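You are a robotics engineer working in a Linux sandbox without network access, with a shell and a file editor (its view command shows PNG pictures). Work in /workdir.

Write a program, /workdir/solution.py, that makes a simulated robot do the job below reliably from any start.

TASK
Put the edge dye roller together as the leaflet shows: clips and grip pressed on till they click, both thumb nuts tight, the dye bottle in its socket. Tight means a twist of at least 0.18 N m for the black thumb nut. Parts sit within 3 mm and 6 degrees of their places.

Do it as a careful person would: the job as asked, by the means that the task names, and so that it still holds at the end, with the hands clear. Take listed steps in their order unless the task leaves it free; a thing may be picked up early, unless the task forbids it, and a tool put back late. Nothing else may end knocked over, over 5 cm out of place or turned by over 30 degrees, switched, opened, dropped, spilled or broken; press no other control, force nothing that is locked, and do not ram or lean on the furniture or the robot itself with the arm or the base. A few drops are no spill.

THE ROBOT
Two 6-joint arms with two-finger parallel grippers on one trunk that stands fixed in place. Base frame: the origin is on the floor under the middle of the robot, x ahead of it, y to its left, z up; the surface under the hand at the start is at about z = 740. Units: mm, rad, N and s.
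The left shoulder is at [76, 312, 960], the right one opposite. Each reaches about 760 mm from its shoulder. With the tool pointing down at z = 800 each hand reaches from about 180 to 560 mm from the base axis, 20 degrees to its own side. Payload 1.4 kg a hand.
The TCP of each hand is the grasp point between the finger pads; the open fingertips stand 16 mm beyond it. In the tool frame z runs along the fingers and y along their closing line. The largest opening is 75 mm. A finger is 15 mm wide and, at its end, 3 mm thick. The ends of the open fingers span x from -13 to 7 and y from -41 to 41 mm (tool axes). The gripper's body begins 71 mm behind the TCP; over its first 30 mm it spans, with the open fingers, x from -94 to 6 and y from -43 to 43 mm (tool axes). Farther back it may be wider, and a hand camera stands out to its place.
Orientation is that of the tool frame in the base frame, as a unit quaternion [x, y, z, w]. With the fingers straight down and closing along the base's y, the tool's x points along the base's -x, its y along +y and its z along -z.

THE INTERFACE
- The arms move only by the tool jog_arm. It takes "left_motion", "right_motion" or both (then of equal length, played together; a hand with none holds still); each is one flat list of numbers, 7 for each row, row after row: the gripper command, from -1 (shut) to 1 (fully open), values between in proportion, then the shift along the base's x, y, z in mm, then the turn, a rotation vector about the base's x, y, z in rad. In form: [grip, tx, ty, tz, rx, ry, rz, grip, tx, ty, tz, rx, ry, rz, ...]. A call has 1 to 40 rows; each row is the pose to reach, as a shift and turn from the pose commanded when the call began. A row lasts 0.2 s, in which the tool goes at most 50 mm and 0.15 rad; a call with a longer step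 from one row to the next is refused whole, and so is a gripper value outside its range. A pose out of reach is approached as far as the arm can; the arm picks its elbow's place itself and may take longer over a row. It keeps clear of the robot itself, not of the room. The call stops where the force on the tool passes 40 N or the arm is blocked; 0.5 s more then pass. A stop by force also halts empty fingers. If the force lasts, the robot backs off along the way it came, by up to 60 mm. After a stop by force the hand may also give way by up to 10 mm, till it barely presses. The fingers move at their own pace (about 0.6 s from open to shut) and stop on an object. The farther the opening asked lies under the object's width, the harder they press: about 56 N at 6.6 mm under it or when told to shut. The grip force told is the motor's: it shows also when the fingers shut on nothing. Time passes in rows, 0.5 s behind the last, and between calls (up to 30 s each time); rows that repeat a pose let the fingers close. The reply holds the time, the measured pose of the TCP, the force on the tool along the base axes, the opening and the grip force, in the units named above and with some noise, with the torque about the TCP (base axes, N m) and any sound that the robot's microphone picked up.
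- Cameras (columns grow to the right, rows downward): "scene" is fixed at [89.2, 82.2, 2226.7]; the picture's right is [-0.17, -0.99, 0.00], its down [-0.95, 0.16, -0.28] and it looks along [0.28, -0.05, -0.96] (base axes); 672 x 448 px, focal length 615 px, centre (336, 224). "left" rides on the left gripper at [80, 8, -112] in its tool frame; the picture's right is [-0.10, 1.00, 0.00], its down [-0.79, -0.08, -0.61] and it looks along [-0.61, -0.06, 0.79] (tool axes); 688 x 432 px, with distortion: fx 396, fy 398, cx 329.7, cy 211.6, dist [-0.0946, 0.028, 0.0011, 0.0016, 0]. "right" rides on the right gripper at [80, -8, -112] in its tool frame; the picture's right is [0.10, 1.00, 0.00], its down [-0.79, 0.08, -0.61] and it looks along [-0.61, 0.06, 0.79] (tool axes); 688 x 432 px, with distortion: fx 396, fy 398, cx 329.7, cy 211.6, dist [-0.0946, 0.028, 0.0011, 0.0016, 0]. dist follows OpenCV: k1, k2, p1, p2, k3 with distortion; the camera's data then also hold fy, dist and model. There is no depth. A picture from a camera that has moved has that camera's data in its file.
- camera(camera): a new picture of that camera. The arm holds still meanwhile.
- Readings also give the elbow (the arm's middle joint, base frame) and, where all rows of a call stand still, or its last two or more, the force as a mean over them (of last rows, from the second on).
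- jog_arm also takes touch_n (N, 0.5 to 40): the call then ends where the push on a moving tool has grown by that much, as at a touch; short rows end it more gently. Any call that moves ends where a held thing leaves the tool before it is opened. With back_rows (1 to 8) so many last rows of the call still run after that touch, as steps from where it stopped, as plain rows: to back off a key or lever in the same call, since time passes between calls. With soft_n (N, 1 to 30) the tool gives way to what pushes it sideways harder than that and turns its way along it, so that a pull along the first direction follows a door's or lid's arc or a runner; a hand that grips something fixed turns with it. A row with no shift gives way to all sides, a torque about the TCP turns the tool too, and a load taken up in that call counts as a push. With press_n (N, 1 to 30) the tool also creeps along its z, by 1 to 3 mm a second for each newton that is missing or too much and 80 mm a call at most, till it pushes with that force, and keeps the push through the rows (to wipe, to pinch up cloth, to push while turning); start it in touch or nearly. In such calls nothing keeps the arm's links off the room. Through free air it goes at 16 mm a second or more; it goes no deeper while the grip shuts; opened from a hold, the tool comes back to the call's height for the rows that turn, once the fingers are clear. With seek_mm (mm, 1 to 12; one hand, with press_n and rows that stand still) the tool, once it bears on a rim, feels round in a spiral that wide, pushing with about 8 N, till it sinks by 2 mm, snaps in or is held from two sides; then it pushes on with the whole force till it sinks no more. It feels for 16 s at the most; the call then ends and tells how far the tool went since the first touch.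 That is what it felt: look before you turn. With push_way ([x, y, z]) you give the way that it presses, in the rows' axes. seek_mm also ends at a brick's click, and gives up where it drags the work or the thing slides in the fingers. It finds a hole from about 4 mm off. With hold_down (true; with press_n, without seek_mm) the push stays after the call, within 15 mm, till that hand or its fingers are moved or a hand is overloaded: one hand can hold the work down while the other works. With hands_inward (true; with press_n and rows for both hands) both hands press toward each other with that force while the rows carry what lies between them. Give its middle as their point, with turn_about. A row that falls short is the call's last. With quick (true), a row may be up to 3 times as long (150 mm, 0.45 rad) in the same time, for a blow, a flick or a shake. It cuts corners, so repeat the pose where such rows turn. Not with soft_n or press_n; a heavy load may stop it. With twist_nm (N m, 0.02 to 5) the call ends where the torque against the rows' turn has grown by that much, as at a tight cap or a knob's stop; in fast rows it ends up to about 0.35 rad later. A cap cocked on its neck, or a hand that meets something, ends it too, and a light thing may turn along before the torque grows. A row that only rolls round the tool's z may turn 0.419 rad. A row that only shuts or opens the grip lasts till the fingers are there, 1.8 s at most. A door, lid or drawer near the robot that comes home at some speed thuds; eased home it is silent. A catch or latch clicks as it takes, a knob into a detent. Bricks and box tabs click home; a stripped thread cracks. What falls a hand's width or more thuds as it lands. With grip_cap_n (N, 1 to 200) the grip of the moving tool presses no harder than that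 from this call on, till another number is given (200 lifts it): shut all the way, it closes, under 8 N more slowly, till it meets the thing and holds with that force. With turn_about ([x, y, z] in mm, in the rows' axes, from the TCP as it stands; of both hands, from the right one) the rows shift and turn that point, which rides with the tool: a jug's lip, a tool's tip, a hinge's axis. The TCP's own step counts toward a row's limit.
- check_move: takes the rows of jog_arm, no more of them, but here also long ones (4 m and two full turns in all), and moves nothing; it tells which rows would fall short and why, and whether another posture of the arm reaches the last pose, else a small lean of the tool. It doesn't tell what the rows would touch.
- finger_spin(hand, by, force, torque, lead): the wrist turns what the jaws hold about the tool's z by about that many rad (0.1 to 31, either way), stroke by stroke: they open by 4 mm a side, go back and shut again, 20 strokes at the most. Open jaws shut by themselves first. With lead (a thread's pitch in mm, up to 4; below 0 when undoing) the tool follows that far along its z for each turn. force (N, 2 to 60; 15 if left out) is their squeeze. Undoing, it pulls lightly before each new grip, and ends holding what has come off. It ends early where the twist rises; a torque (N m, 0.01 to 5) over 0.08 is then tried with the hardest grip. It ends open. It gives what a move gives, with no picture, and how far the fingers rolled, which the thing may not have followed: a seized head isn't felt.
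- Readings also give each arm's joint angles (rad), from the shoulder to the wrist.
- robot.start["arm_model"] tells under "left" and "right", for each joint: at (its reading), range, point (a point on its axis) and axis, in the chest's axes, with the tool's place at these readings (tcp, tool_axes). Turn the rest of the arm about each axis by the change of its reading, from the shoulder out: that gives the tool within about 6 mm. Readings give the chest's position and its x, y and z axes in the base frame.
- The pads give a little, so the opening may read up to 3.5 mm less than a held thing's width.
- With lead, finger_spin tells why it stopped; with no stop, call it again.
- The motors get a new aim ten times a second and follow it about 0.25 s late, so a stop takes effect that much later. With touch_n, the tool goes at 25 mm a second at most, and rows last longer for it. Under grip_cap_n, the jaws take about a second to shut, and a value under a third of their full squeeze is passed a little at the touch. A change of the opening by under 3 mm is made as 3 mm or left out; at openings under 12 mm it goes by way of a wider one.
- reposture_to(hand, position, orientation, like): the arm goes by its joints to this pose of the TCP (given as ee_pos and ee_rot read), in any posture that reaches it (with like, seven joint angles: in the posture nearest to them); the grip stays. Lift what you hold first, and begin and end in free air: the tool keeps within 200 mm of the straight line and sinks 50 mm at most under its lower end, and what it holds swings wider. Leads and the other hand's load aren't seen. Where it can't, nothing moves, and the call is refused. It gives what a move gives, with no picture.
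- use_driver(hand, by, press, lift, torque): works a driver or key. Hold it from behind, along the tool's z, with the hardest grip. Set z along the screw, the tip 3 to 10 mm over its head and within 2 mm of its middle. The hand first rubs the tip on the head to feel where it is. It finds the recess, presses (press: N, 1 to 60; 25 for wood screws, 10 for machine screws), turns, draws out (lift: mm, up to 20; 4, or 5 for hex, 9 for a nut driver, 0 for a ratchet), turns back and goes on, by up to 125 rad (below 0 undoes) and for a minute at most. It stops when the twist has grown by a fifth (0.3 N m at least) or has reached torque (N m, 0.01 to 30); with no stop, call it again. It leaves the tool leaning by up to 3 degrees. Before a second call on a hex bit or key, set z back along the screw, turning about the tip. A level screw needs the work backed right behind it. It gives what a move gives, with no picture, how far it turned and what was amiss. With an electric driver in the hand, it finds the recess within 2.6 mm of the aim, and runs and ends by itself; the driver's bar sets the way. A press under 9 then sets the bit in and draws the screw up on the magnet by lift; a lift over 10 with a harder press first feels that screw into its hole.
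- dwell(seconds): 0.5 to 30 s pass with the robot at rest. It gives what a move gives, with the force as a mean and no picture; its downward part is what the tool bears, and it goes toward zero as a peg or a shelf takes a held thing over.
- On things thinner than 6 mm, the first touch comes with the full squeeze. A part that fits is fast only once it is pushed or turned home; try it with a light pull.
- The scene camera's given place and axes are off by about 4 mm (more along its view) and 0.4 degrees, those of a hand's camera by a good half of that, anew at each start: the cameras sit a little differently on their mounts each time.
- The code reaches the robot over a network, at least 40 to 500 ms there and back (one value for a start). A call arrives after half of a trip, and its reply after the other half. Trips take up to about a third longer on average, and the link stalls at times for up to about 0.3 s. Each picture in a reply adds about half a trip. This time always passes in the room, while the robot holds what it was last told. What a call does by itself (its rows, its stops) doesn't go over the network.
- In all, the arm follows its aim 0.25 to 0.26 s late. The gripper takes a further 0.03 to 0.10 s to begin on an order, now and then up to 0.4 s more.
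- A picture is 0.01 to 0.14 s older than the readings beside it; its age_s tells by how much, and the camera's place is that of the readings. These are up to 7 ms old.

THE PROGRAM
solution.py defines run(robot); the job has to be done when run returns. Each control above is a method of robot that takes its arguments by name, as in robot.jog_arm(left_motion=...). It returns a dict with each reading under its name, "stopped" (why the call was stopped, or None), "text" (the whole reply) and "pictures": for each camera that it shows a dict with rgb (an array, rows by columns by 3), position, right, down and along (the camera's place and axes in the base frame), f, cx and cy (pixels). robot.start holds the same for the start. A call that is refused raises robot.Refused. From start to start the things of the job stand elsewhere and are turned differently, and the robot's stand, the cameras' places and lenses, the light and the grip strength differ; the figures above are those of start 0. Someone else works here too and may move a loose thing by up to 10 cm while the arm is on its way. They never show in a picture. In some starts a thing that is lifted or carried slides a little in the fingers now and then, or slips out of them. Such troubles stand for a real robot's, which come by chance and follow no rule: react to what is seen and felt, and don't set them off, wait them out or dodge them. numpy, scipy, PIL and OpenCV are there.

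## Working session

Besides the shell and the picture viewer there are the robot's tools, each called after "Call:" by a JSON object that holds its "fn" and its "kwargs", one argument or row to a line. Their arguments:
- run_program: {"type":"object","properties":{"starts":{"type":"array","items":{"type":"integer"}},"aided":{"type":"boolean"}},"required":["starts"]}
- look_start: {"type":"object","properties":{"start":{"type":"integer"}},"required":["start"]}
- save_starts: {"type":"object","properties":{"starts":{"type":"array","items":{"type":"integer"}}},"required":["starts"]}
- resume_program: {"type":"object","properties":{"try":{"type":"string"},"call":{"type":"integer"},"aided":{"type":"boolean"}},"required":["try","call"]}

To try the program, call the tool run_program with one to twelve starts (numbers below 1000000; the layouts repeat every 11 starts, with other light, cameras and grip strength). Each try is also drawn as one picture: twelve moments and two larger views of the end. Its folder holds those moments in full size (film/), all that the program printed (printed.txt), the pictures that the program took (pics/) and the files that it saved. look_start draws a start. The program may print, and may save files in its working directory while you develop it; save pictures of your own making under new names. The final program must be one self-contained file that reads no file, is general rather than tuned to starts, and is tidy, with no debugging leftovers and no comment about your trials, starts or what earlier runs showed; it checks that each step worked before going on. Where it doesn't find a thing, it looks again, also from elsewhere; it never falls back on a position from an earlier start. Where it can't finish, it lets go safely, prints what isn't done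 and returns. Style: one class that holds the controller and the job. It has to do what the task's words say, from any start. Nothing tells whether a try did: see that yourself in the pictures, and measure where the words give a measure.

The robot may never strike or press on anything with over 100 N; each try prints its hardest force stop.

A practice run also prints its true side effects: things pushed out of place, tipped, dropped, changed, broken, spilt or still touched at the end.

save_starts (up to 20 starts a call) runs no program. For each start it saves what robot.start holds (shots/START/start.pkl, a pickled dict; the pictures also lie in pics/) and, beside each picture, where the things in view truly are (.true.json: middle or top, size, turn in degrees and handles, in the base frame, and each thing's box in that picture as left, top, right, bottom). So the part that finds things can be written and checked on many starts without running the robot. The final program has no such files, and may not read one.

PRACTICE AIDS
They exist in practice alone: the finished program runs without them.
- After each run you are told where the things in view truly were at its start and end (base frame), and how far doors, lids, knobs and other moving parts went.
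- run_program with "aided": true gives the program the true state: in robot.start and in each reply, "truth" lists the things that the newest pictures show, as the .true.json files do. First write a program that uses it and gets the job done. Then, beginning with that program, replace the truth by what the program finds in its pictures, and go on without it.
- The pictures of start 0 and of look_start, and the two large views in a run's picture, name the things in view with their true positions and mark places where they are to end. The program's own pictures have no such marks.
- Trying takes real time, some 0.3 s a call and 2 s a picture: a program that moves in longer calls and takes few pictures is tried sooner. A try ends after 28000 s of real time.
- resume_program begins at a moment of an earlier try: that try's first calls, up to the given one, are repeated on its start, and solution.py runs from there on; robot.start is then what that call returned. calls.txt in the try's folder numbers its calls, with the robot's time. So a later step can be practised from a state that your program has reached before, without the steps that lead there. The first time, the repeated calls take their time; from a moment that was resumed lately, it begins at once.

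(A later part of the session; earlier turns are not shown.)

```bash
cd /workdir; cat src/d_see.py; sed -n 1,330p src/e_job.py | head -c 14000
```

```text
# ---------------------------------------------------------------- finding and measuring shapes

WORK_AREA = np.array([(220.0, -700.0), (800.0, 700.0)])


def on_level(picture, camera, pixels, height):
    rays = sight(picture, camera, pixels)
    return camera[:3, 3] + rays * ((height - camera[2, 3]) / np.minimum(rays[:, 2], -0.02))[:, None]


def white_balance(picture, camera):
    """Gains that give the table top its usual colour."""
    spots = lattice((*WORK_AREA[0], TABLE), (*WORK_AREA[1], TABLE), 8)
    pixels, depth = project(picture, camera, spots)
    u, v = pixels[in_frame(picture, pixels, depth)].astype(int).T
    colours = picture['rgb'][v, u].astype(float)
    low, high = np.percentile(colours.min(axis=1), (72, 92))
    table = colours[(colours.min(axis=1) >= low) & (colours.min(axis=1) <= high)]
    return (TONES['table'] / table.mean(axis=0)).astype(np.float32)


def likeness(colours, tones):
    """How well colours pass for tones in some light, shade or gloss, from 0 to 1."""
    tones = np.asarray(tones, np.float32)
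    size, pallor = norm(tones, axis=-1), tones.min(axis=-1) / tones.max(axis=-1)
    gloss = colours.min(axis=-1) - pallor * colours.max(axis=-1)
    colours = colours - np.clip(gloss, 0, 30)[..., None]
    along = (colours * tones).sum(-1) / size
    near = np.clip(along, np.minimum(0.25 + 0.25 * pallor, 0.45) * size, 1.25 * size + 45)
    off = (colours * colours).sum(-1) - 2 * near * along + near * near
    return np.exp(-0.5 * off / (9 + 0.09 * near) ** 2)


def agreement(picture, line, where, strength, moved):
    """How well a picture bears out an outline, in edges and in colour, from 0 to 1."""
    fit = support(where, strength, moved, 1.0)[0]
    known = np.nan_to_num(norm(line.due, axis=1)) > 45
    inner = line.pixels + (moved[:, None] - 2.2) * line.normal
    colours = cv2.remap(picture['levels'], inner[None].astype(np.float32), None, cv2.INTER_LINEAR)[0]
    fit[known] *= 0.3 + 0.7 * likeness(colours[known], line.tones[known])
    weight = np.where(line.rim, 1.0, 0.35)
    return fit @ weight / (weight.sum() + 5)


def align(picture, camera, form, expected, spread, others, rng, seed=None):
    """Lays a shape on its edges, coarse to fine, given its expected pose and that pose's covariance.

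    seed: a pose that is about right in the picture. Gives the pose, the information gained and the agreement;
    None if the shape is out of sight."""
    root = np.linalg.cholesky(spread)
    pose, left_open = expected, spread
    if seed is not None:
        sight_line = carry(seed, form.middle) - camera[:3, 3]
        sideways = np.cross(np.eye(3), unit(sight_line)) @ lever(seed[:3, :3] @ form.middle)[:3]
        pose, left_open = seed, inv(inv(spread) + sideways.T @ sideways / (1 + form.radius / 40) ** 2)
    line = outline(picture, camera, form, pose, others + [(form, pose)])
    if len(line.points) < 12:
        return None
    J = np.c_[line.gain, np.cross(line.points - pose[:3, 3], line.gain)]
    span = np.clip(3 * np.percentile(np.sqrt((J @ left_open * J).sum(1)), 75), 4, 60)
    for _ in range(7):
        scale = min(1.0, 16 / span)
        shown = rescaled(picture, scale) if scale < 1 else picture
        line = outline(shown, camera, form, pose, others + [(form, pose)])
        if len(line.points) < 12:
            return None
        J = np.c_[line.gain, np.cross(line.points - pose[:3, 3], line.gain)]
        where, strength = edge_marks(shown, line, round(span * scale))
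        change, information = best_shift(J, where, strength, root, gap(expected, pose), span * scale, rng)
        pose, moved = nudged(pose, change), J @ change
        if span <= 5 and np.percentile(np.abs(moved), 90) < 1.2:
            break
        span = max(4, span / 3, min(span / 1.5, np.percentile(np.abs(moved), 90) / scale))
    return Record(pose=pose, information=information, agreement=agreement(shown, line, where, strength, moved))


def rescaled(picture, scale):
    levels = cv2.resize(picture['levels'], None, fx=scale, fy=scale,
                        interpolation=cv2.INTER_AREA if scale < 1 else cv2.INTER_CUBIC)
    return dict(picture, rgb=levels, levels=levels, f=picture['f'] * scale, fy=picture.get('fy', picture['f']) * scale,
                cx=(picture['cx'] + 0.5) * scale - 0.5, cy=(picture['cy'] + 0.5) * scale - 0.5)


def covered(picture, camera, items, grow):
    """A mask of the pixels that placed shapes cover."""
    mask = np.zeros(picture['rgb'].shape[:2], np.uint8)
    for form, pose in items:
        for solid in form.solids:
            pixels, depth = project(picture, camera, carry(pose, solid.corners))
            if (depth > 5).sum() >= 3:
                cv2.fillConvexPoly(mask, cv2.convexHull(pixels[depth > 5].round().astype(np.int32)), 1)
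    return cv2.dilate(mask, np.ones((2 * grow + 1,) * 2, np.uint8)) > 0


def traced(picture, camera, items, grow):
    """A mask of the pixels on the edges of placed shapes."""
    mask = np.zeros(picture['rgb'].shape[:2], np.uint8)
    for item in items:
        for pixel in outline(picture, camera, *item, items).pixels.round().astype(int).tolist():
            cv2.circle(mask, pixel, grow, 1, -1)
    return mask > 0


def overlap(form, pose, items):
    """The share of a placed shape's edges that would lie deep inside other ones."""
    inside = np.zeros(len(form.rows), bool)
    for other, place in items:
        points = carry(inv(place) @ pose, form.rows[:, 0])
        if (norm(points - other.middle, axis=1) < other.radius).any():
            inside |= np.any([depth_in(solid, points) > 2 for solid in other.solids], axis=0)
    return inside.mean()


def edge_responses(picture, hidden, pad):
    """A function that gives, for a direction (0 to 11) and the tone on the inner side, where edges of that sort lie."""
    levels = cv2.GaussianBlur(picture['levels'], (0, 0), 0.7)
    gx, gy = (cv2.Sobel(levels, cv2.CV_32F, *order) / 8 for order in ((1, 0), (0, 1)))
    xx, xy, yy = (gx * gx).sum(2), (gx * gy).sum(2), (gy * gy).sum(2)
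    floor = (1.5 + 0.02 * levels.mean(axis=2)) ** 2

    @cache
    def alike(tone):
        return likeness(levels, tone)

    def widened(edge):
        return cv2.GaussianBlur(cv2.dilate(edge, np.ones((3, 3), np.uint8)), (0, 0), 0.8)

    @cache
    def response(direction, tone, stands_out):
        c, s = np.cos(direction * np.pi / 6), np.sin(direction * np.pi / 6)
        edge = (np.float32(c * c - s * s) * (xx - yy) + np.float32(4 * c * s) * xy) / (xx + yy + floor)
        inner, outer = (np.roll(alike(tone), (round(k * s), round(k * c)), (0, 1)) if tone else 1 for k in (2, -2))
        if stands_out:
            edge = widened((0.25 + 0.75 * np.maximum(edge, 0)) * (0.05 + 0.95 * inner) * (1 - 0.85 * outer))
        else:
            edge = widened(np.maximum(edge, 0) * (0.05 + 0.95 * inner)) * (1 - widened(np.maximum(-edge, 0)))
        return np.pad(np.where(hidden, np.float32(0.12), edge), pad, constant_values=0.12)

    return response


def scan(picture, camera, sort, turns, low, high, hiding, ground):
    """Slides a part's outlines over the stretch of table from low to high; gives (score, pose), best first.

    turns: the orientations to try; hiding, ground: placed shapes that are not the part, or that it may lie on."""
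    centre = np.r_[(low + high) / 2, TABLE]
    away = norm(centre - camera[:3, 3])
    scale = float(np.clip((14 + sort.radius / 5) * away / (sort.radius * picture['f']), 0.15, 2.2))
    small, pad = rescaled(picture, scale), 200
    response = edge_responses(small, covered(small, camera, hiding, 2) | traced(small, camera, ground, 1), pad)
    size = np.array(small['rgb'].shape[1::-1])
    tiles = np.ceil((high - low) / (0.3 * away)).astype(int)
    half = np.r_[(high - low) / tiles / 2, 0]
    found = []
    for index in np.ndindex(*tiles):
        place = np.r_[low, TABLE] + half * (2 * np.r_[index, 0] + 1)
        aloft = place + Z * sort.middle[2]
        window, depth = project(small, camera, aloft + half * [(a, b, 0) for a in SIDES for b in SIDES])
        (u0, v0), (u1, v1) = (np.clip(w, 0, size).astype(int) for w in (window.min(axis=0), window.max(axis=0) + 1))
        if depth.min() < 60 or u1 - u0 < 3 or v1 - v0 < 3:
            continue
        for R in turns:
            pose = resting(sort, R, place)
            middle = carry(pose, sort.middle)
            line = outline(small, camera, sort.laden, pose, [(sort.laden, pose)], border=-pad)
            offsets = np.clip(np.round(line.pixels - project(small, camera, middle)[0]), -pad, pad).astype(int) + pad
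            directions = np.round(np.arctan2(*line.normal.T[::-1]) * 6 / np.pi).astype(int) % 12
            known = np.nan_to_num(norm(line.due, axis=1)) > 45
            total, weights = np.zeros((v1 - v0, u1 - u0), np.float32), 1e-6
            for k in np.linspace(0, len(offsets) - 1, min(len(offsets), 40 + int(sort.radius / 2))).astype(int):
                tone = () if np.isnan(line.tones[k, 0]) else tuple(line.tones[k])
                edges = response(directions[k] % (12 if tone else 6), tone, known[k])
                weight = 1.0 if line.rim[k] else 0.4
                total += np.float32(weight) * edges[v0 + offsets[k, 1]:, u0 + offsets[k, 0]:][:v1 - v0, :u1 - u0]
                weights += weight
            for _ in range(2):
                v, u = np.unravel_index(total.argmax(), total.shape)
                spot = on_level(small, camera, (u0 + u, v0 + v), middle[2])[0]
                found.append((total[v, u] / weights, shifted(pose, spot - middle)))
                cv2.circle(total, (int(u), int(v)), 10, 0, -1)
    return sorted(found, key=lambda f: -f[0])


def distinct(found, sort, count, apart, turned=np.inf):
    """The first few of scored poses that differ in place, or in the way their axes lie, from those before."""
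    kept = []
    for score, pose in found:
        if len(kept) < count and all(
                norm(carry(pose, sort.middle) - carry(other, sort.middle)) > apart
                or norm(rotvec(nearest_spin(sort, pose, other)[:3, :3] @ other[:3, :3].T)) > rad(turned)
                for _, other in kept):
            kept.append((score, pose))
    return kept


def fitted_mount(picture, mount, opening, rng):
    """A hand camera's true pose on its tool, from where the open fingers show."""
    items = [(FINGERS[side], frame((0, side * opening / 2, 0))) for side in SIDES]
    fitted = mount
    for span in (24, 8, 5):
        lines = [outline(picture, fitted, *item, items) for item in items]
        J = np.concatenate([-np.c_[e.gain, np.cross(e.points - fitted[:3, 3], e.gain)][e.rim] for e in lines])
        where, strength = (np.concatenate([marks[e.rim] for marks, e in zip(both, lines)])
                           for both in zip(*[edge_marks(picture, e, span) for e in lines]))
        root = np.sqrt(doubt(3, 3, 0.3, 0.3))
        fitted = nudged(fitted, best_shift(J, where, strength, root, gap(mount, fitted), span, rng)[0])
    return fitted


# ---------------------------------------------------------------- the job

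CRUISE = TABLE + 125
GONE, SEEN, SURE = 0.27, 0.4, 0.52
PICK_GAP, RELEASE_GAP = 6.0, 4.0
SKEWS = [frame(12 * Z, rot(rad(tilt))) @ frame(-12 * Z)
         for tilt in sorted(product(range(-21, 22, 7), (0, LEAN_STEP / 2), range(-21, 22, 7)), key=norm)]
PECKS = lattice((-8, -8, 0), (8, 8, 0), 0.5)[:, :2]
MOST_TRIM = np.repeat((5.0, rad(1)), 3)
RAKE = 70.0
FIRM_TWIST = 0.33
PATIENCE = 16


class Job:
    """Keeps an estimate of the arms and of everything on the table, and puts the roller together."""

    def __init__(self, robot):
        self.robot = robot
        self.rng = np.random.default_rng(0)
        self.things = []
        self.spread = np.diag(np.r_[FLAW_DOUBT, FLAW_DOUBT, np.zeros(6 * 20)])
        self.arms = [self.new_arm('left', 1, slice(0, FLAWS)), self.new_arm('right', -1, slice(FLAWS, 2 * FLAWS))]
        self.overview = None
        self.hints = {}
        self.heard = []
        self.halt = ''
        self.setbacks = 0

    def new_arm(self, name, side, slot):
        start = self.robot.start
        read = frame(start[name + '_ee_pos'], Rotation.from_quat(start[name + '_ee_rot']).as_matrix())
        picture = start['pictures'][name]
        given = inv(read) @ given_camera(picture)
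        gains = white_balance(picture, given_camera(picture))
        opening = start[name + '_gripper_width']
        return Record(name=name, side=side, slot=slot, shoulder=np.add(start['chest position'], (60, 300 * side, 0)),
                      read=read, aim=read, opening=opening, asked=WIDEST, force=ORIGIN, torque=ORIGIN,
                      flaws=np.zeros(FLAWS), trim=np.zeros(6), given=given, gains=[gains], load=None, width=0.0,
                      parked=False,
                      mount=fitted_mount(dict(picture, levels=picture['rgb'] * gains), given, opening, self.rng))

    # ------------------------------------------------------------ what is where
    # One Kalman filter holds the errors of both arms' readings and of every thing's pose.
    # The pose of a held thing is kept in the tool frame.

    def tool(self, arm):
        """Where the hand truly is."""
        return nudged(arm.read, flaw_basis(arm.shoulder, arm.read) @ arm.flaws)

    def pose_of(self, thing):
        return thing.pose if thing.arm is None else self.tool(thing.arm) @ thing.pose

    def known(self, sort):
        return [thing for thing in self.things if thing.sort is sort]

    def loose(self, sort):
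        return [thing for thing in self.known(sort) if thing.seat is None]

    @property
    def base(self):
        return self.known(BASE)[0]

    def standing(self, *but):
        """The things that no hand holds, as placed shapes."""
        return [(t.sort.form, t.pose) for t in self.things if t.arm is None and not any(t is b for b in but)]

    def add(self, sort, pose, own_doubt, on=None):
        first = min(set(range(2 * FLAWS, len(self.spread), 6)) - {t.slot.start for t in self.things})
        thing = Record(sort=sort, pose=pose, slot=slice(first, first + 6), arm=None, seat=None, finished=False,
                       agreement=0.0)
        self.things.append(thing)
        self.tie(thing, self.riding(pose, on), own_doubt)
        return thing

    def forget(self, thing):
        self.things = [t for t in self.things if t is not thing]
        self.tie(thing, self.riding(thing.pose, None), 0)

    def riding(self, pose, on):
        """How the error of a pose follows from the state, where it rides on a thing or an arm."""
        rows = np.zeros((6, len(self.spread)))
        if any(on is arm for arm in self.arms):
            rows[:, on.slot] = lever(pose[:3, 3] - self.tool(on)[:3, 3]) @ flaw_basis(on.shoulder, on.read)
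        elif on is not None:
            rows[:, on.slot] = lever(pose[:3, 3] - on.pose[:3, 3])
        return rows

    def tie(self, thing, rows, own_doubt):
        shared = rows @ self.spread
        self.spread[thing.slot], self.spread[:, thing.slot] = shared, shared.T
        self.spread[thing.slot, thing.slot] = shared @ rows.T + own_doubt

    def loosen(self, thing, more_doubt):
        self.spread[thing.slot, thing.slot] += more_doubt

    def relative(self, arm, thing):
        """How the error of a thing's pose, as the arm's camera would see it, follows from the state."""
        if thing.arm is arm:
            rows = self.riding(None, None)
            rows[:, thing.slot] = in_axes(self.tool(arm))
            return rows
        return self.riding(thing.pose, thing) - self.riding(thing.pose, arm)

    def fuse(self, view, thing, fit):
        rows = self.relative(view.arm, thing)
        prior = rows @ self.spread @ rows.T
        ray = unit(fit.pose[:3, 3] - self.camera_of(view.arm)[:3, 3])
        floor = doubt(0.15, 0.15, 12 / thing.sort.radius + 0.05, 12 / thing.sort.radius + 0.05)
        floor[:3, :3] += max(0.5, 25 / thing.sort.radius) ** 2 * np.outer(ray, ray)
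        soften = inv(np.eye(6) + fit.information @ floor)
        pull = soften @ (inv(prior) + fit.information) @ gap(fit.pose, self.pose_of(thing))
        gain = self.spread @ rows.T @ inv(np.eye(6) + soften @ fit.information @ prior)
        change = gain @ pull
        self.spread -= gain @ soften @ fit.information @ rows @ self.spread
        self.spread = (self.spread + self.spread.T) / 2
        for arm in self.arms:
            arm.flaws = arm.flaws + change[arm.slot]
        for each in self.things:
            twist, axis = change[each.slot], each.pose[:3, :3] @ each.sort.axis * each.sort.round
            each.pose = nudged(each.pose, np.r_[twist[:3], twist[3:] - axis * (axis @ twist[3:])])

    def absorb(self, reply):
        for arm in self.arms:
            read = frame(reply[arm.name + '_ee_pos'], Rotation.from_quat(reply[arm.name + '_ee_rot']).as_matrix())
            moved = distance(read, arm.read)
            keep = np.r_[np.ones(FLAWS - 6), [np.exp(-moved / 150 - min(moved / 15, 0.15))] * 6]
            arm.flaws = arm.flaws * keep
            self.spread[arm.slot] *= keep[:, None]
            self.spread[:, arm.slot] *= keep
            self.spread[arm.slot, arm.slot] += np.diag(FLAW_DOUBT * (1 - keep ** 2))
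            arm.read, arm.opening = read, reply[arm.name + '_gripper_width']
            arm.force, arm.torque = (np.array(reply[arm.name + key]) for key in ('_wrist_force', '_ft_torque'))

    # ------------------------------------------------------------ moving
    # Goals are true poses; arm.aim is the present command, and arm.trim what commands have been found to lack.

    def room(self, arm, poses):
        """How much room the arm has left to its limits, with the hand truly at these poses."""
        shift = arm.flaws[10:13] - mid_flaws(*arm.shoulder)[1][:3] @ arm.flaws[:10]
        return inverse(arm.shoulder + shift, poses, arm.flaws[:6])[1]

    def command_for(self, arm, goal, push=ORIGIN, sway=0.0):
        """The command that brings the hand to a true pose and makes it push (N) and twist (N mm) there.

        sway: how far to lean on each joint besides, as a multiple of what its friction takes up."""
        read = nudged(goal, -flaw_basis(arm.shoulder, goal) @ arm.flaws)
        wrench = np.r_[push, ORIGIN][:6]
        if arm.load:
            weight = Z * arm.load.sort.weight
            wrench += np.r_[weight, np.cross(goal[:3, :3] @ carry(arm.load.pose, arm.load.sort.middle), weight)]
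        q = inverse(arm.shoulder, read)[0]
        give = jacobian(arm.shoulder, q).T @ wrench / 1000 / STIFFNESS + DRAG * sway
        return nudged(read, gap(forward(arm.shoulder, q + give), forward(arm.shoulder, q)) + arm.trim)

    def send(self, arm, commands, **options):
        """Plays commands, one a row; tells whether the arm went all the way."""
        rows = []
        for command in commands:
            before = rows[-1] if rows else arm.aim
            count = int(distance(command, before) / 44) + 1
            rows += [nudged(before, gap(command, before) * (k + 1) / count) for k in range(count)]
        arm.parked = False
        for first in range(0, len(rows), 40):
            motion = [float(v) for row in rows[first:first + 40]
                      for v in (2 * arm.asked / WIDEST - 1, *gap(row, arm.aim))]
            reply = self.robot.jog_arm(**{arm.name + '_motion': motion}, **options)
            self.absorb(reply)
            self.heard.append(str(reply.get('heard')))
            self.halt = str(reply['stopped'] or '')
            stopped = self.halt or 'out of reach' in reply['text']
            arm.aim = arm.read if stopped else rows[:first + 40][-1]
            self.check_grip(arm)
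            if stopped:
                return False
        return True

    def check_grip(self, arm):
        """Notices by the fingers' opening that a held part has slipped out or round."""
        if arm.load and abs(arm.opening - arm.width) > np.clip(arm.width / 2, 0.5, 3):
            if arm.opening < 0.5:
                self.lose(arm.load, 'has slipped out')
            arm.width = arm.opening
            raise RuntimeError(f'the {arm.load.sort.name} has slipped in the fingers')

    def planned(self, arm):
        """The true pose that the present command aims for."""
        here = self.tool(arm)
        return nudged(here, gap(arm.aim, self.command_for(arm, here)))

    def rock_through(self, arm, *stations):
        """Goes by stations of (pose, push, rows), rocking the joints so that their friction doesn't bend the way."""
        path = [arm.aim]
        for pose, push, rows in stations:
            start, end = path[-1], self.command_for(arm, pose, push)
            path += [nudged(start, gap(end, start) * (k + 1) / rows) for k in range(rows)]
        path = path[1:] + [end] * 3
        rock = gap(self.command_for(arm, pose, push, 1.3), end)
        return self.send(arm, [nudged(command, rock * (-1) ** (left + 1) * min(1, left / 3))
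                               for command, left in zip(path, reversed(range(len(path))))])

    def creep(self, arm, goal, pace=3.0, push=ORIGIN):
        """Goes slowly and straight to a pose, at pace mm a row."""
        rows = int(distance(arm.aim, self.command_for(arm, goal, push)) / pace) + 1
        return self.rock_through(arm, (goal, push, int(np.clip(rows, 2, 36))))

    def rise(self, arm, height):
        self.creep(arm, within_reach(arm.shoulder, shifted(self.tool(arm), height * Z)), pace=5)

    def settle(self, arm, goal, within=1.0):
        """Goes straight to a pose in free air, and corrects till it is there."""
        for _ in range(2):
            command = self.command_for(arm, goal)
            lead = line_to(arm.aim, command, 12) if distance(arm.aim, command) > 6 else []
            shake = [self.command_for(arm, goal, sway=sway) for sway in (1.8, -1.5, 1.2, -0.9, 0.6, 0)]
            if not self.send(arm, lead + shake):
                break
            off = gap(self.tool(arm), goal)
            arm.trim = np.clip(arm.trim - off * (0.7 if norm(off[:3]) > 2.5 else 0.45), -MOST_TRIM, MOST_TRIM)
            if norm(off * (1, 1, 0.5, 50, 50, 50)) < within:
                break

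    def bulk(self, arm):
        """Points on the hand and what it holds, in the tool frame."""
        if arm.load:
            return np.r_[skin(arm.opening), carry(arm.load.pose, arm.load.sort.form.rows[::3, 0])]
        return np.r_[skin(arm.opening), skin(arm.asked)]

    def raised(self, arm, pose):
        """The pose, lifted clear of what stands below it and brought within reach."""
        points = carry(pose, self.bulk(arm))
        lack = (height_at(self.maps()[-1], points) - points[:, 2]).max()
        return within_reach(arm.shoulder, shifted(pose, Z * max(lack, 0)))

    def travel(self, arm, goal):
        """Goes up as far as needed, across and down to a pose, with the other arm out of the way."""
        for other in self.arms:
            if other is not arm and not other.parked and not self.is_home(arm, goal):
                self.park(other)
        for _ in range(3):
            start = self.planned(arm)
            q0, q1 = inverse(arm.shoulder, np.array([start, goal]))[0]
            ends = [forward(arm.shoulder, q0 + (q1 - q0) * s) for s in np.linspace(0, 1, 9)]
            length = sum(map(distance, ends, ends[1:]))
            across = np.array([forward(arm.shoulder, q0 + (q1 - q0) * s) for s in np.r_[0, eased(length, 38)]])
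            points = self.bulk(arm) @ across[:, :3, :3].transpose(0, 2, 1) + across[:, None, :3, 3]
            ground = height_at(self.maps()[-1], points) + (14 if length > 60 else 0)
            if norm((goal - start)[:2, 3]) > 130:
                ground = np.maximum(ground, CRUISE)
            lack = (ground - points[..., 2]).max(axis=1)
            level = (across[:, 2, 3] + lack)[lack > 0].max(initial=0)
            across[:, 2, 3] = np.maximum(across[:, 2, 3], level)
            path = list(across[1:])
            if level > start[2, 3] + 1:
                path = line_to(start, across[0], 30) + path
            if level > goal[2, 3] + 1:
                path += line_to(across[-1], goal, 24)
            commands = [within_reach(arm.shoulder, self.command_for(arm, pose)) for pose in path]
            if self.send(arm, commands) or distance(arm.read, commands[-1]) < 20:
                return
            self.rise(arm, 40)
        raise RuntimeError(f'the {arm.name} arm is blocked')

    def home(self, arm):
        return frame(arm.shoulder + (120, 330 * arm.side, 70), aimed(70 * arm.side, 15, 0))

    def is_home(self, arm, pose):
        return distance(pose, self.home(arm)) < 1

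    def park(self, arm):
        if not arm.parked:
            self.travel(arm, self.home(arm))
            arm.parked = True

    def maps(self, *but):
        return height_maps(self.standing(*but))

    def open_to(self, arm, opening, commands=(), **options):
        """Opens or shuts the fingers, and then plays commands."""
        arm.asked = float(np.cli
```

```bash
cd /workdir; sed -n 270,640p src/e_job.py
```

```text
        return distance(pose, self.home(arm)) < 1

    def park(self, arm):
        if not arm.parked:
            self.travel(arm, self.home(arm))
            arm.parked = True

    def maps(self, *but):
        return height_maps(self.standing(*but))

    def open_to(self, arm, opening, commands=(), **options):
        """Opens or shuts the fingers, and then plays commands."""
        arm.asked = float(np.clip(opening, 0, WIDEST))
        return self.send(arm, [arm.aim, *commands], **options)

    # ------------------------------------------------------------ seeing

    def camera_of(self, arm):
        return self.tool(arm) @ arm.mount

    def snap(self, arm):
        picture = self.robot.camera(camera=arm.name)['pictures'][arm.name]
        arm.read = given_camera(picture) @ inv(arm.given)
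        if len(arm.gains) < 7 and picture['along'][2] < -0.6:
            arm.gains.append(white_balance(picture, self.camera_of(arm)))
        return Record(arm=arm, picture=dict(picture, levels=picture['rgb'] * np.median(arm.gains, axis=0).astype('f')))

    def around(self, arm, but=None):
        """Everything but one thing that can show in the arm's camera, as placed shapes."""
        return hand_items(self.tool(arm), arm.opening) + [
            (t.sort.form, self.pose_of(t)) for t in self.things if t is not but]

    def fit_of(self, view, thing, more_doubt, seed=None, form=None):
        rows = self.relative(view.arm, thing)
        spread = rows @ self.spread @ rows.T + rows[:, thing.slot] @ more_doubt @ rows[:, thing.slot].T
        return align(view.picture, self.camera_of(view.arm), form or thing.sort.form, self.pose_of(thing), spread,
                     self.around(view.arm, thing), self.rng, seed)

    def measure(self, view, thing, seed=None, form=None):
        """Corrects the estimate by a thing's edges; gives how well they agree, 0 if it is out of sight."""
        fit = self.fit_of(view, thing, np.zeros((6, 6)), seed, form)
        thing.agreement = fit.agreement if fit else 0.0
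        if thing.agreement > (GONE if thing.arm else SEEN):
            self.fuse(view, thing, fit)
        return thing.agreement

    def search_wider(self, view, thing, more_doubt):
        """Takes a fit that lies farther off than expected, if it is better by the more the farther it lies."""
        fit = self.fit_of(view, thing, more_doubt)
        if fit and fit.agreement > thing.agreement + 0.04 + min(norm(gap(fit.pose, self.pose_of(thing))[:3]), 8) / 100:
            thing.agreement = fit.agreement
            if fit.agreement > SEEN:
                self.loosen(thing, more_doubt)
                self.fuse(view, thing, fit)

    def look(self, arm, *wanted, but=None):
        """Takes a picture, and measures the wanted things after the largest others in it."""
        view = self.snap(arm)
        camera, marks = self.camera_of(arm), []
        for thing in self.things:
            if thing.arm is None and not any(thing is w for w in (but, *wanted)):
                pixels, depth = project(view.picture, camera, carry(thing.pose, thing.sort.form.corners))
                size = in_frame(view.picture, pixels, depth).mean() * thing.sort.radius / max(depth.mean(), 100)
                if size > 0.08 and depth.mean() < 420:
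                    marks.append((size, thing))
        for thing in [t for _, t in sorted(marks, key=lambda m: -m[0])[:3]] + list(wanted):
            self.measure(view, thing)
        return view

    def go_and_look(self, spot, *wanted, away=230, side=0, but=None):
        """Looks at a spot from a free place, in a new direction each time that side is another number."""
        best, heights, screens = [], self.maps()[-1], self.standing(but, *wanted)
        patch = spot + lattice((-12, -12, 0), (12, 12, 0), 12)
        for arm in (arm for arm in self.arms if arm.load is None):
            azimuth, points = heading(spot - arm.shoulder), skin(WIDEST)
            for pitch in (-15, 0, 12, 24, 36):
                for roll in (-70, -35, 0, 35, 70):
                    R = aimed(azimuth, pitch, roll)
                    ray = R @ unit((-0.5, 0, 0.86))
                    for back in range(away, away + 160, 15):
                        pose = frame(spot - ray * back - R @ arm.mount[:3, 3], R)
                        placed = carry(pose, points)
                        if (placed[:, 2] > np.maximum(height_at(heights, placed) + 12, self.lowest_safe())).all():
                            hidden = (first_hits(screens, spot - ray * back, patch)[0] < 1 - 20 / back).mean()
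                            cost = (back / 60 + abs(ray[2] + 0.8) * 12 + abs(roll - 45 * side) / 25 + 8 * hidden
                                    + 1.5 * arm.parked + norm(spot - arm.shoulder) / 100)
                            if self.room(arm, pose) > 0.06:
                                best.append((cost, arm, pose))
                            break
        if not best:
            raise RuntimeError('a place cannot be looked at')
        _, arm, pose = min(best, key=lambda b: b[0])
        arm.asked = WIDEST
        self.travel(arm, pose)
        return self.look(arm, *wanted, but=but)

    def lowest_safe(self):
        """How low a hand may go over ground that has not been looked at."""
        return TABLE + 55 if self.known(BOTTLE) and all(map(self.known, FIXTURES)) else CRUISE

    def floor_at(self, point):
        for thing in self.things:
            if thing.sort in FIXTURES:
                slab = thing.sort.form.solids[0].corners.max(axis=0)
                if (np.abs(carry(inv(thing.pose), point)[:2]) < slab[:2]).all():
                    return TABLE + slab[2]
        return TABLE

    def scenery(self, sort):
        """The placed shapes that a part of a sort cannot be, and those that it may lie on."""
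        ground = [t for t in self.things if t.sort in FIXTURES and sort not in FIXTURES]
        return self.standing(*ground), [(t.sort.form, t.pose) for t in ground]

    def recognise(self, view, sort, spot, reach, hints=()):
        """The best fit of a part that is not known yet within reach of a spot, lying flat or else askew."""
        arm, picture, fixture = view.arm, view.picture, sort in FIXTURES
        camera, others, (hiding, ground) = self.camera_of(arm), self.around(arm), self.scenery(sort)
        found = scan(picture, camera, sort, stances(sort, 6 if fixture else 15), spot[:2] - reach, spot[:2] + reach,
                     hand_items(self.tool(arm), arm.opening) + hiding, ground)
        explained = traced(picture, camera, hiding + ground, 3)

        def credit(pose):
            """Less than 1 where a part would be largely hidden, borrow others' edges or pass through them."""
            item = (sort.laden, pose)
            u, v = outline(picture, camera, *item, others + [item]).pixels.round().astype(int).T
            own = (~explained[v, u]).sum() / (len(outline(picture, camera, *item, [item], -1000).pixels) + 1)
            return min(1.0, 0.4 + own) * (1 - 4 * overlap(*item, hiding + ground))

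        def tried(pose, own_doubt):
            rows = self.riding(pose, arm)
            fit = align(picture, camera, sort.laden, pose, own_doubt + rows @ self.spread @ rows.T, others, self.rng, pose)
            if not fit or not self.in_range(carry(fit.pose, sort.middle)) or any(
                    norm(carry(fit.pose, sort.middle) - carry(t.pose, sort.middle)) < 0.7 * sort.radius
                    for t in self.known(sort)):
                return []
            score = fit.agreement * (1 if fixture else credit(fit.pose))
            return [Record(fit=fit, guess=pose, own_doubt=own_doubt, score=score)]

        flat = []
        for _, pose in distinct(found, sort, 3 if fixture else 7 + reach // 20, sort.radius / 2, 25):
            ray = carry(pose, sort.middle) - camera[:3, 3]
            floor = self.floor_at(carry(pose, sort.middle) + ray * 9 / ray[2])
            flat += tried(shifted(pose, ray * (floor - TABLE) / ray[2]), doubt(6, 0.4, 0.3, 7))
        flat.sort(key=lambda f: -f.fit.agreement)
        heights = self.maps()[-1]
        askew = [f for each in flat[:0 if fixture else 3 + reach // 40]
                 if height_at(heights, carry(each.fit.pose, sort.form.corners)).max() > TABLE + MARGINS[-1] + 2
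                 for f in tried(each.fit.pose, doubt(5, 5, 9, 5)) if lowest(sort.form, f.fit.pose) > TABLE - 6]
        hinted = [f for pose in hints for f in tried(pose, doubt(3, 0.9, 1.5, 3))]
        return max(hinted + flat + askew, key=lambda f: f.score - 0.06 * (f.own_doubt[2, 2] > 1), default=None)

    def adopt(self, view, sort, found):
        thing = self.add(sort, found.guess, found.own_doubt + doubt(30, 0, 0, 10))
        self.measure(view, thing, found.fit.pose, sort.laden)
        return thing

    def leads(self, sort):
        """Places where the scene camera shows something like that part, which no known thing accounts for."""
        if self.overview is None:
            for arm in self.arms:
                self.park(arm)
            picture = self.robot.camera(camera='scene')['pictures']['scene']
            self.overview = dict(picture, levels=picture['rgb'] * white_balance(picture, given_camera(picture)))
        turns = stances(sort, 6 if sort in FIXTURES else 15 if sort.radius > 30 else 45)
        found = scan(self.overview, given_camera(self.overview), sort, turns, *WORK_AREA, *self.scenery(sort))
        spots = [carry(pose, sort.middle) for _, pose in distinct(found, sort, 12, max(30, sort.radius * 0.7))]
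        return [spot for spot in spots if self.in_range(spot)][:6]

    def in_range(self, spot):
        return WORK_AREA[0, 0] - 20 < spot[0] and min(norm(spot - arm.shoulder) for arm in self.arms) < 755

    def places_to_look(self, sort, hints):
        for pose in hints:
            yield carry(pose, sort.middle), 50, 0
        for pose in hints[-1:]:
            yield carry(pose, sort.middle), 130, 1
            self.overview = None
        for spot in self.leads(sort):
            yield spot, 45, (self.setbacks + 1) % 3 - 1
        for spot in lattice((310, -600, TABLE), (710, 600, TABLE), 200):
            yield spot, 130, -1

    def find(self, sort):
        """Looks for one more thing of a sort: where it was last, where the scene camera shows its like, everywhere."""
        hints = self.hints.get(sort.name, ())
        least = SEEN + 0.1 * (sort in (CHEEK, PLATE))
        for spot, reach, side in self.places_to_look(sort, hints):
            if not self.in_range(spot):
                continue
            view = self.go_and_look(spot, away=int(200 + sort.radius / 2 + reach / 2), side=side)
            found = self.recognise(view, sort, spot, reach, hints)
            if not found or found.score < least:
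                continue
            thing = self.adopt(view, sort, found)
            for rider, place in sort.riders:
                self.add(rider, thing.pose @ frame(place), doubt(1.0, 0.4, 0.6, 0.8), thing)
            if sort in FIXTURES and found.score > SURE:
                return
            spot = carry(thing.pose, sort.middle)
            view = self.go_and_look(spot, thing, away=int(190 + sort.radius / 2), side=side - 1 if side > -1 else 1)
            if sort in FIXTURES or thing.agreement > max(least + 0.03, found.score - 0.15, 0.95 - found.score):
                return
            self.forget(thing)
            found = self.recognise(view, sort, spot, 35)
            if found and found.score > (SEEN + 0.05 if norm(misplacement(sort, found.fit.pose, thing.pose)[:3]) < 5
                                        else SURE + 2 * (least - SEEN)):
                self.adopt(view, sort, found)
                return
        self.overview = None
        raise RuntimeError(f'no {sort.name} can be found')

    # ------------------------------------------------------------ planning

    def grasp_costs(self, sort, grasps, poses, maps, finger_gap, steepest, run_up=ORIGIN):
        """What it costs to hold a part, by pose, arm, grasp and spin of the part."""
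        turned = np.array(poses)[:, None] @ sort.spins
        local = np.array([g.pose for g in grasps])
        own, widths, spots = (np.array(v) for v in zip(*[(g.cost, g.pinch.width, g.spot) for g in grasps]))
        up = turned[..., 2, :3]
        n, s, g = np.nonzero((np.abs(up @ local[:, :3, 1].T) < np.sin(rad(steepest)))
                             & (up @ local[:, :3, 2].T < -0.2) & np.isfinite(own))
        tools = turned[n, s] @ local[g]
        before = tools.copy()
        before[:, :3, 3] += run_up
        above = before.copy()
        above[:, 2, 3] += 25
        room = np.array([np.min([self.room(arm, p) for p in (tools, before, above)], axis=0) for arm in self.arms])
        free = np.zeros(len(tools))
        for width in set(widths):
            k = np.flatnonzero((widths[g] == width) & (room.max(axis=0) > 0.03))
            points = np.r_[skin(min(width + 2 * finger_gap, WIDEST)), skin(width)[:2 * len(FINGER_SKIN):2]]
            free[k] = clearance(maps, tools[k], points)
            if abs(run_up[1]) > 1:
                free[k] = np.minimum(free[k], clearance(maps, before[k], points))
        overhang = np.einsum('kij,kj->ki', turned[n, s, :3, :3], sort.middle - spots[g])
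        twist = sort.weight * (np.cross(overhang, Z) * tools[:, :3, 1]).sum(axis=1)
        cost = (own[g] + np.interp(free, (0, *MARGINS), (np.inf, 5, 1.6, 0.4, 0)) + (twist / 25) ** 2
                + 2 * (1 + tools[:, 2, 2]) + 4 * tools[:, 2, 1] ** 2
                + np.where(room > 0.03, 40 * np.maximum(0.25 - room, 0) ** 2 + 0.03 / np.maximum(room, 0.03), np.inf))
        table = np.full((len(turned), 2, len(grasps), len(sort.spins)), np.inf, np.float32)
        table[n, :, g, s] = np.nan_to_num(cost.T, nan=np.inf, posinf=np.inf)
        return table

    def best_spins(self, *how):
        table = self.grasp_costs(*how)
        return table.min(axis=3), table.argmin(axis=3)

    def free_spots(self, thing, maps):
        """A few places on the bare table, with room around them, to set a part down."""
        room = cv2.distanceTransform((maps[0] < TABLE + 2).astype(np.uint8), cv2.DIST_L2, 3)
        spots = lattice((290, -520, TABLE), (560, 520, TABLE), 15)
        wide = height_at(room, spots) - thing.sort.radius
        in_the_way = np.exp(-((spots[:, 1] - self.base.pose[1, 3]) / 130) ** 2) * (thing.sort is BOTTLE)
        worth = np.minimum(wide, 65) - np.abs(spots[:, 1]) / 25 - np.abs(spots[:, 0] - 380) / 8 - 40 * in_the_way
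        chosen = []
        for k in np.argsort(-worth):
            if wide[k] > 25 and len(chosen) < 4 and all(norm(spots[k] - other) > 130 for other in chosen):
                chosen.append(spots[k])
        return chosen

    def first_grasps(self, thing, grasps, maps):
        """What it costs to take a part up, by arm and grasp; with the part's spin and the hand's skew for each.

        A small part that can hardly be reached is pinched askew, to bring it nearer."""
        sort = thing.sort
        if thing.arm:
            cost = np.full((2, len(grasps)), np.inf)
            cost[int(thing.arm is self.arms[1]), -1] = 0
            return cost, np.zeros(cost.shape, int), np.zeros(cost.shape, int)
        tables = [self.best_spins(sort, grasps, [thing.pose], maps, PICK_GAP, 22 if sort.radius < 45 else 37)]
        for skew in SKEWS[1:] if sort.radius < 60 else ():
            extra = 3 + np.square(np.degrees(norm(rotvec(skew))) / 9)
            if min(costs.min() for costs, _ in tables) < extra + 5:
                break
            askew = [Record(pose=g.pose @ skew, pinch=g.pinch, spot=g.spot,
                            cost=g.cost + extra if g.pinch.cost < 1 else np.inf) for g in grasps]
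            tables.append(self.best_spins(sort, askew, [thing.pose], maps, PICK_GAP + 1, 32))
        costs, spins = (np.concatenate(both) for both in zip(*tables))
        costs = costs + self.rng.uniform(0, 1.5 * self.setbacks, costs.shape)
        best = costs.argmin(axis=0)
        return costs.min(axis=0), np.take_along_axis(spins, best[None], 0)[0], best

    def plan(self, thing, seat, aside=False, without=None):
        """The first move on the cheapest way of a part to its seat, by way of the table where it must be.

        aside: the first move has to end on the table; without: a thing to think away."""
        sort, maps = thing.sort, self.maps(thing, without)
        grasps = grasps_of(sort)
        if thing.arm:
            grasps = grasps + [Record(pose=inv(thing.pose), pinch=Record(width=thing.arm.width), spot=sort.middle, cost=0)]
        start, spin, skew = self.first_grasps(thing, grasps, maps)
        goals = [shifted(self.seat_pose(sort, seat), sort.drop * Z)]
        (fit,), (end_spin,) = self.best_spins(sort, grasps, goals, maps, RELEASE_GAP, 46, -sort.way * (sort.entry + 6))
        total = np.where((skew > 0) | aside, np.inf, start + fit)
        a, g = np.unravel_index(total.argmin(), total.shape)
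        goal, cost = goals[0] @ sort.spins[end_spin[a, g]], total[a, g]
        spots = self.free_spots(thing, maps) if cost > 14 else ()
        if len(spots):
            goals = [resting(sort, R, spot) for spot in spots for R in stances(sort, 30, fallen=False)]
            take, spins = self.best_spins(sort, grasps, goals, maps, PICK_GAP, 8)
            leans = round(360 / LEAN_STEP)
            tips = (0, -1, 1, -2, 2) if sort in LOOSE or sort is GRIP else (0,)
            index = np.arange(len(grasps))
            like = np.array([np.where(index < len(sort.grasps), index // leans * leans + (index + k) % leans, index)
                             for k in tips])
            put = take[:, :, like] + 0.7 * np.square(tips)[:, None]
            to_go = fit
            for _ in range(3):
                onward = put.min(axis=2) + 10 + np.minimum((take + to_go).min(axis=(1, 2)), 1000)[:, None, None]
                to_go = np.minimum(fit, onward.min(axis=0))
            if (start + onward).min() < min(cost, np.inf if aside else 1000):
                n, a, g = np.unravel_index((start + onward).argmin(), onward.shape)
                other = like[put[n, a, :, g].argmin(), g]
                goal = goals[n] @ sort.spins[spins[n, a, other]] @ grasps[other].pose @ inv(grasps[g].pose)
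                goal, cost, seat = shifted(goal, Z * (TABLE - lowest(sort.form, goal))), (start + onward).min(), None
        if not np.isfinite(cost):
            return None
        return Record(thing=thing, arm=self.arms[a], grasp=grasps[g], spin=sort.spins[spin[a, g]],
                      skew=SKEWS[skew[a, g]], goal=goal, end_spin=sort.spins[end_spin[a, g]], seat=seat, cost=cost)

    def hosts(self, sort, seat):
        """The fitted parts that are to take a part."""
        return [t for t in self.known(sort.host) if t.seat is not None and (len(sort.seats) == 1 or t.seat == seat)]

    def seat_pose(self, sort, seat):
        """Where a part is to go, given how far ahead or back the parts that take it have come to sit."""
        offsets = [misplacement(host.sort, host.pose, self.base.pose @ host.sort.seats[host.seat])[:3]
                   @ self.base.pose[:3, 0] for host in self.hosts(sort, seat)]
        return self.base.pose @ shifted(sort.seats[seat], X * np.mean(offsets or 0))

    def off_seat(self, thing, seat):
        """The twist from a part's seat to where it is."""
        return misplacement(thing.sort, self.pose_of(thing), self.seat_pose(thing.sort, seat))

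    def before_seat(self, thing, seat):
        """How far a part is before a seat, and its shift to the side of the way in, in the base's axes."""
        off = self.off_seat(thing, seat)[:3] @ self.base.pose[:3, :3]
        height = -off @ thing.sort.way
        return height, off + height * thing.sort.way

    def is_at(self, thing, seat, within):
        height, aside = self.before_seat(thing, seat)
        return norm(aside) < 6 and -5 < height < within

    def way_in(self, sort):
        return self.base.pose[:3, :3] @ sort.way

    # ------------------------------------------------------------ taking and letting go

    def stand_off(self, arm, pose, back=45):
        """Goes to where the camera overlooks what a hand at that pose would reach."""
        self.travel(arm, self.raised(arm, shifted(pose, 10 * Z - back * pose[:3, 2])))

    def over(self, thing, tool):
        """The tool pose, moved up along its pads till the fingertips clear a part."""
        top = carry(thing.pose, thing.sort.form.corners)[:, 2].max()
        height = np.clip(top - carry(tool, FINGER_SKIN)[:, 2].min() + 5, 8, 45)
        return shifted(tool, height * unit(Z - tool[2, 1] * tool[:3, 1]))

    def lose(self, thing, why):
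        """Gives a part up as missing, and keeps the poses where it most likely is."""
        sort, hints = thing.sort, [self.pose_of(thing)]
        if thing.arm:
            thing.arm.load = None
            places = [thing.origin] + [self.seat_pose(sort, seat) for seat in range(len(sort.seats))]
            hints = ([pose for pose in places if norm((pose - hints[0])[:2, 3]) < 30]
                     + [resting(sort, hints[0][:3, :3], np.r_[carry(hints[0], sort.middle)[:2], TABLE])])
        self.hints[sort.name] = hints
        self.forget(thing)
        raise RuntimeError(f'the {sort.name} {why}')
```

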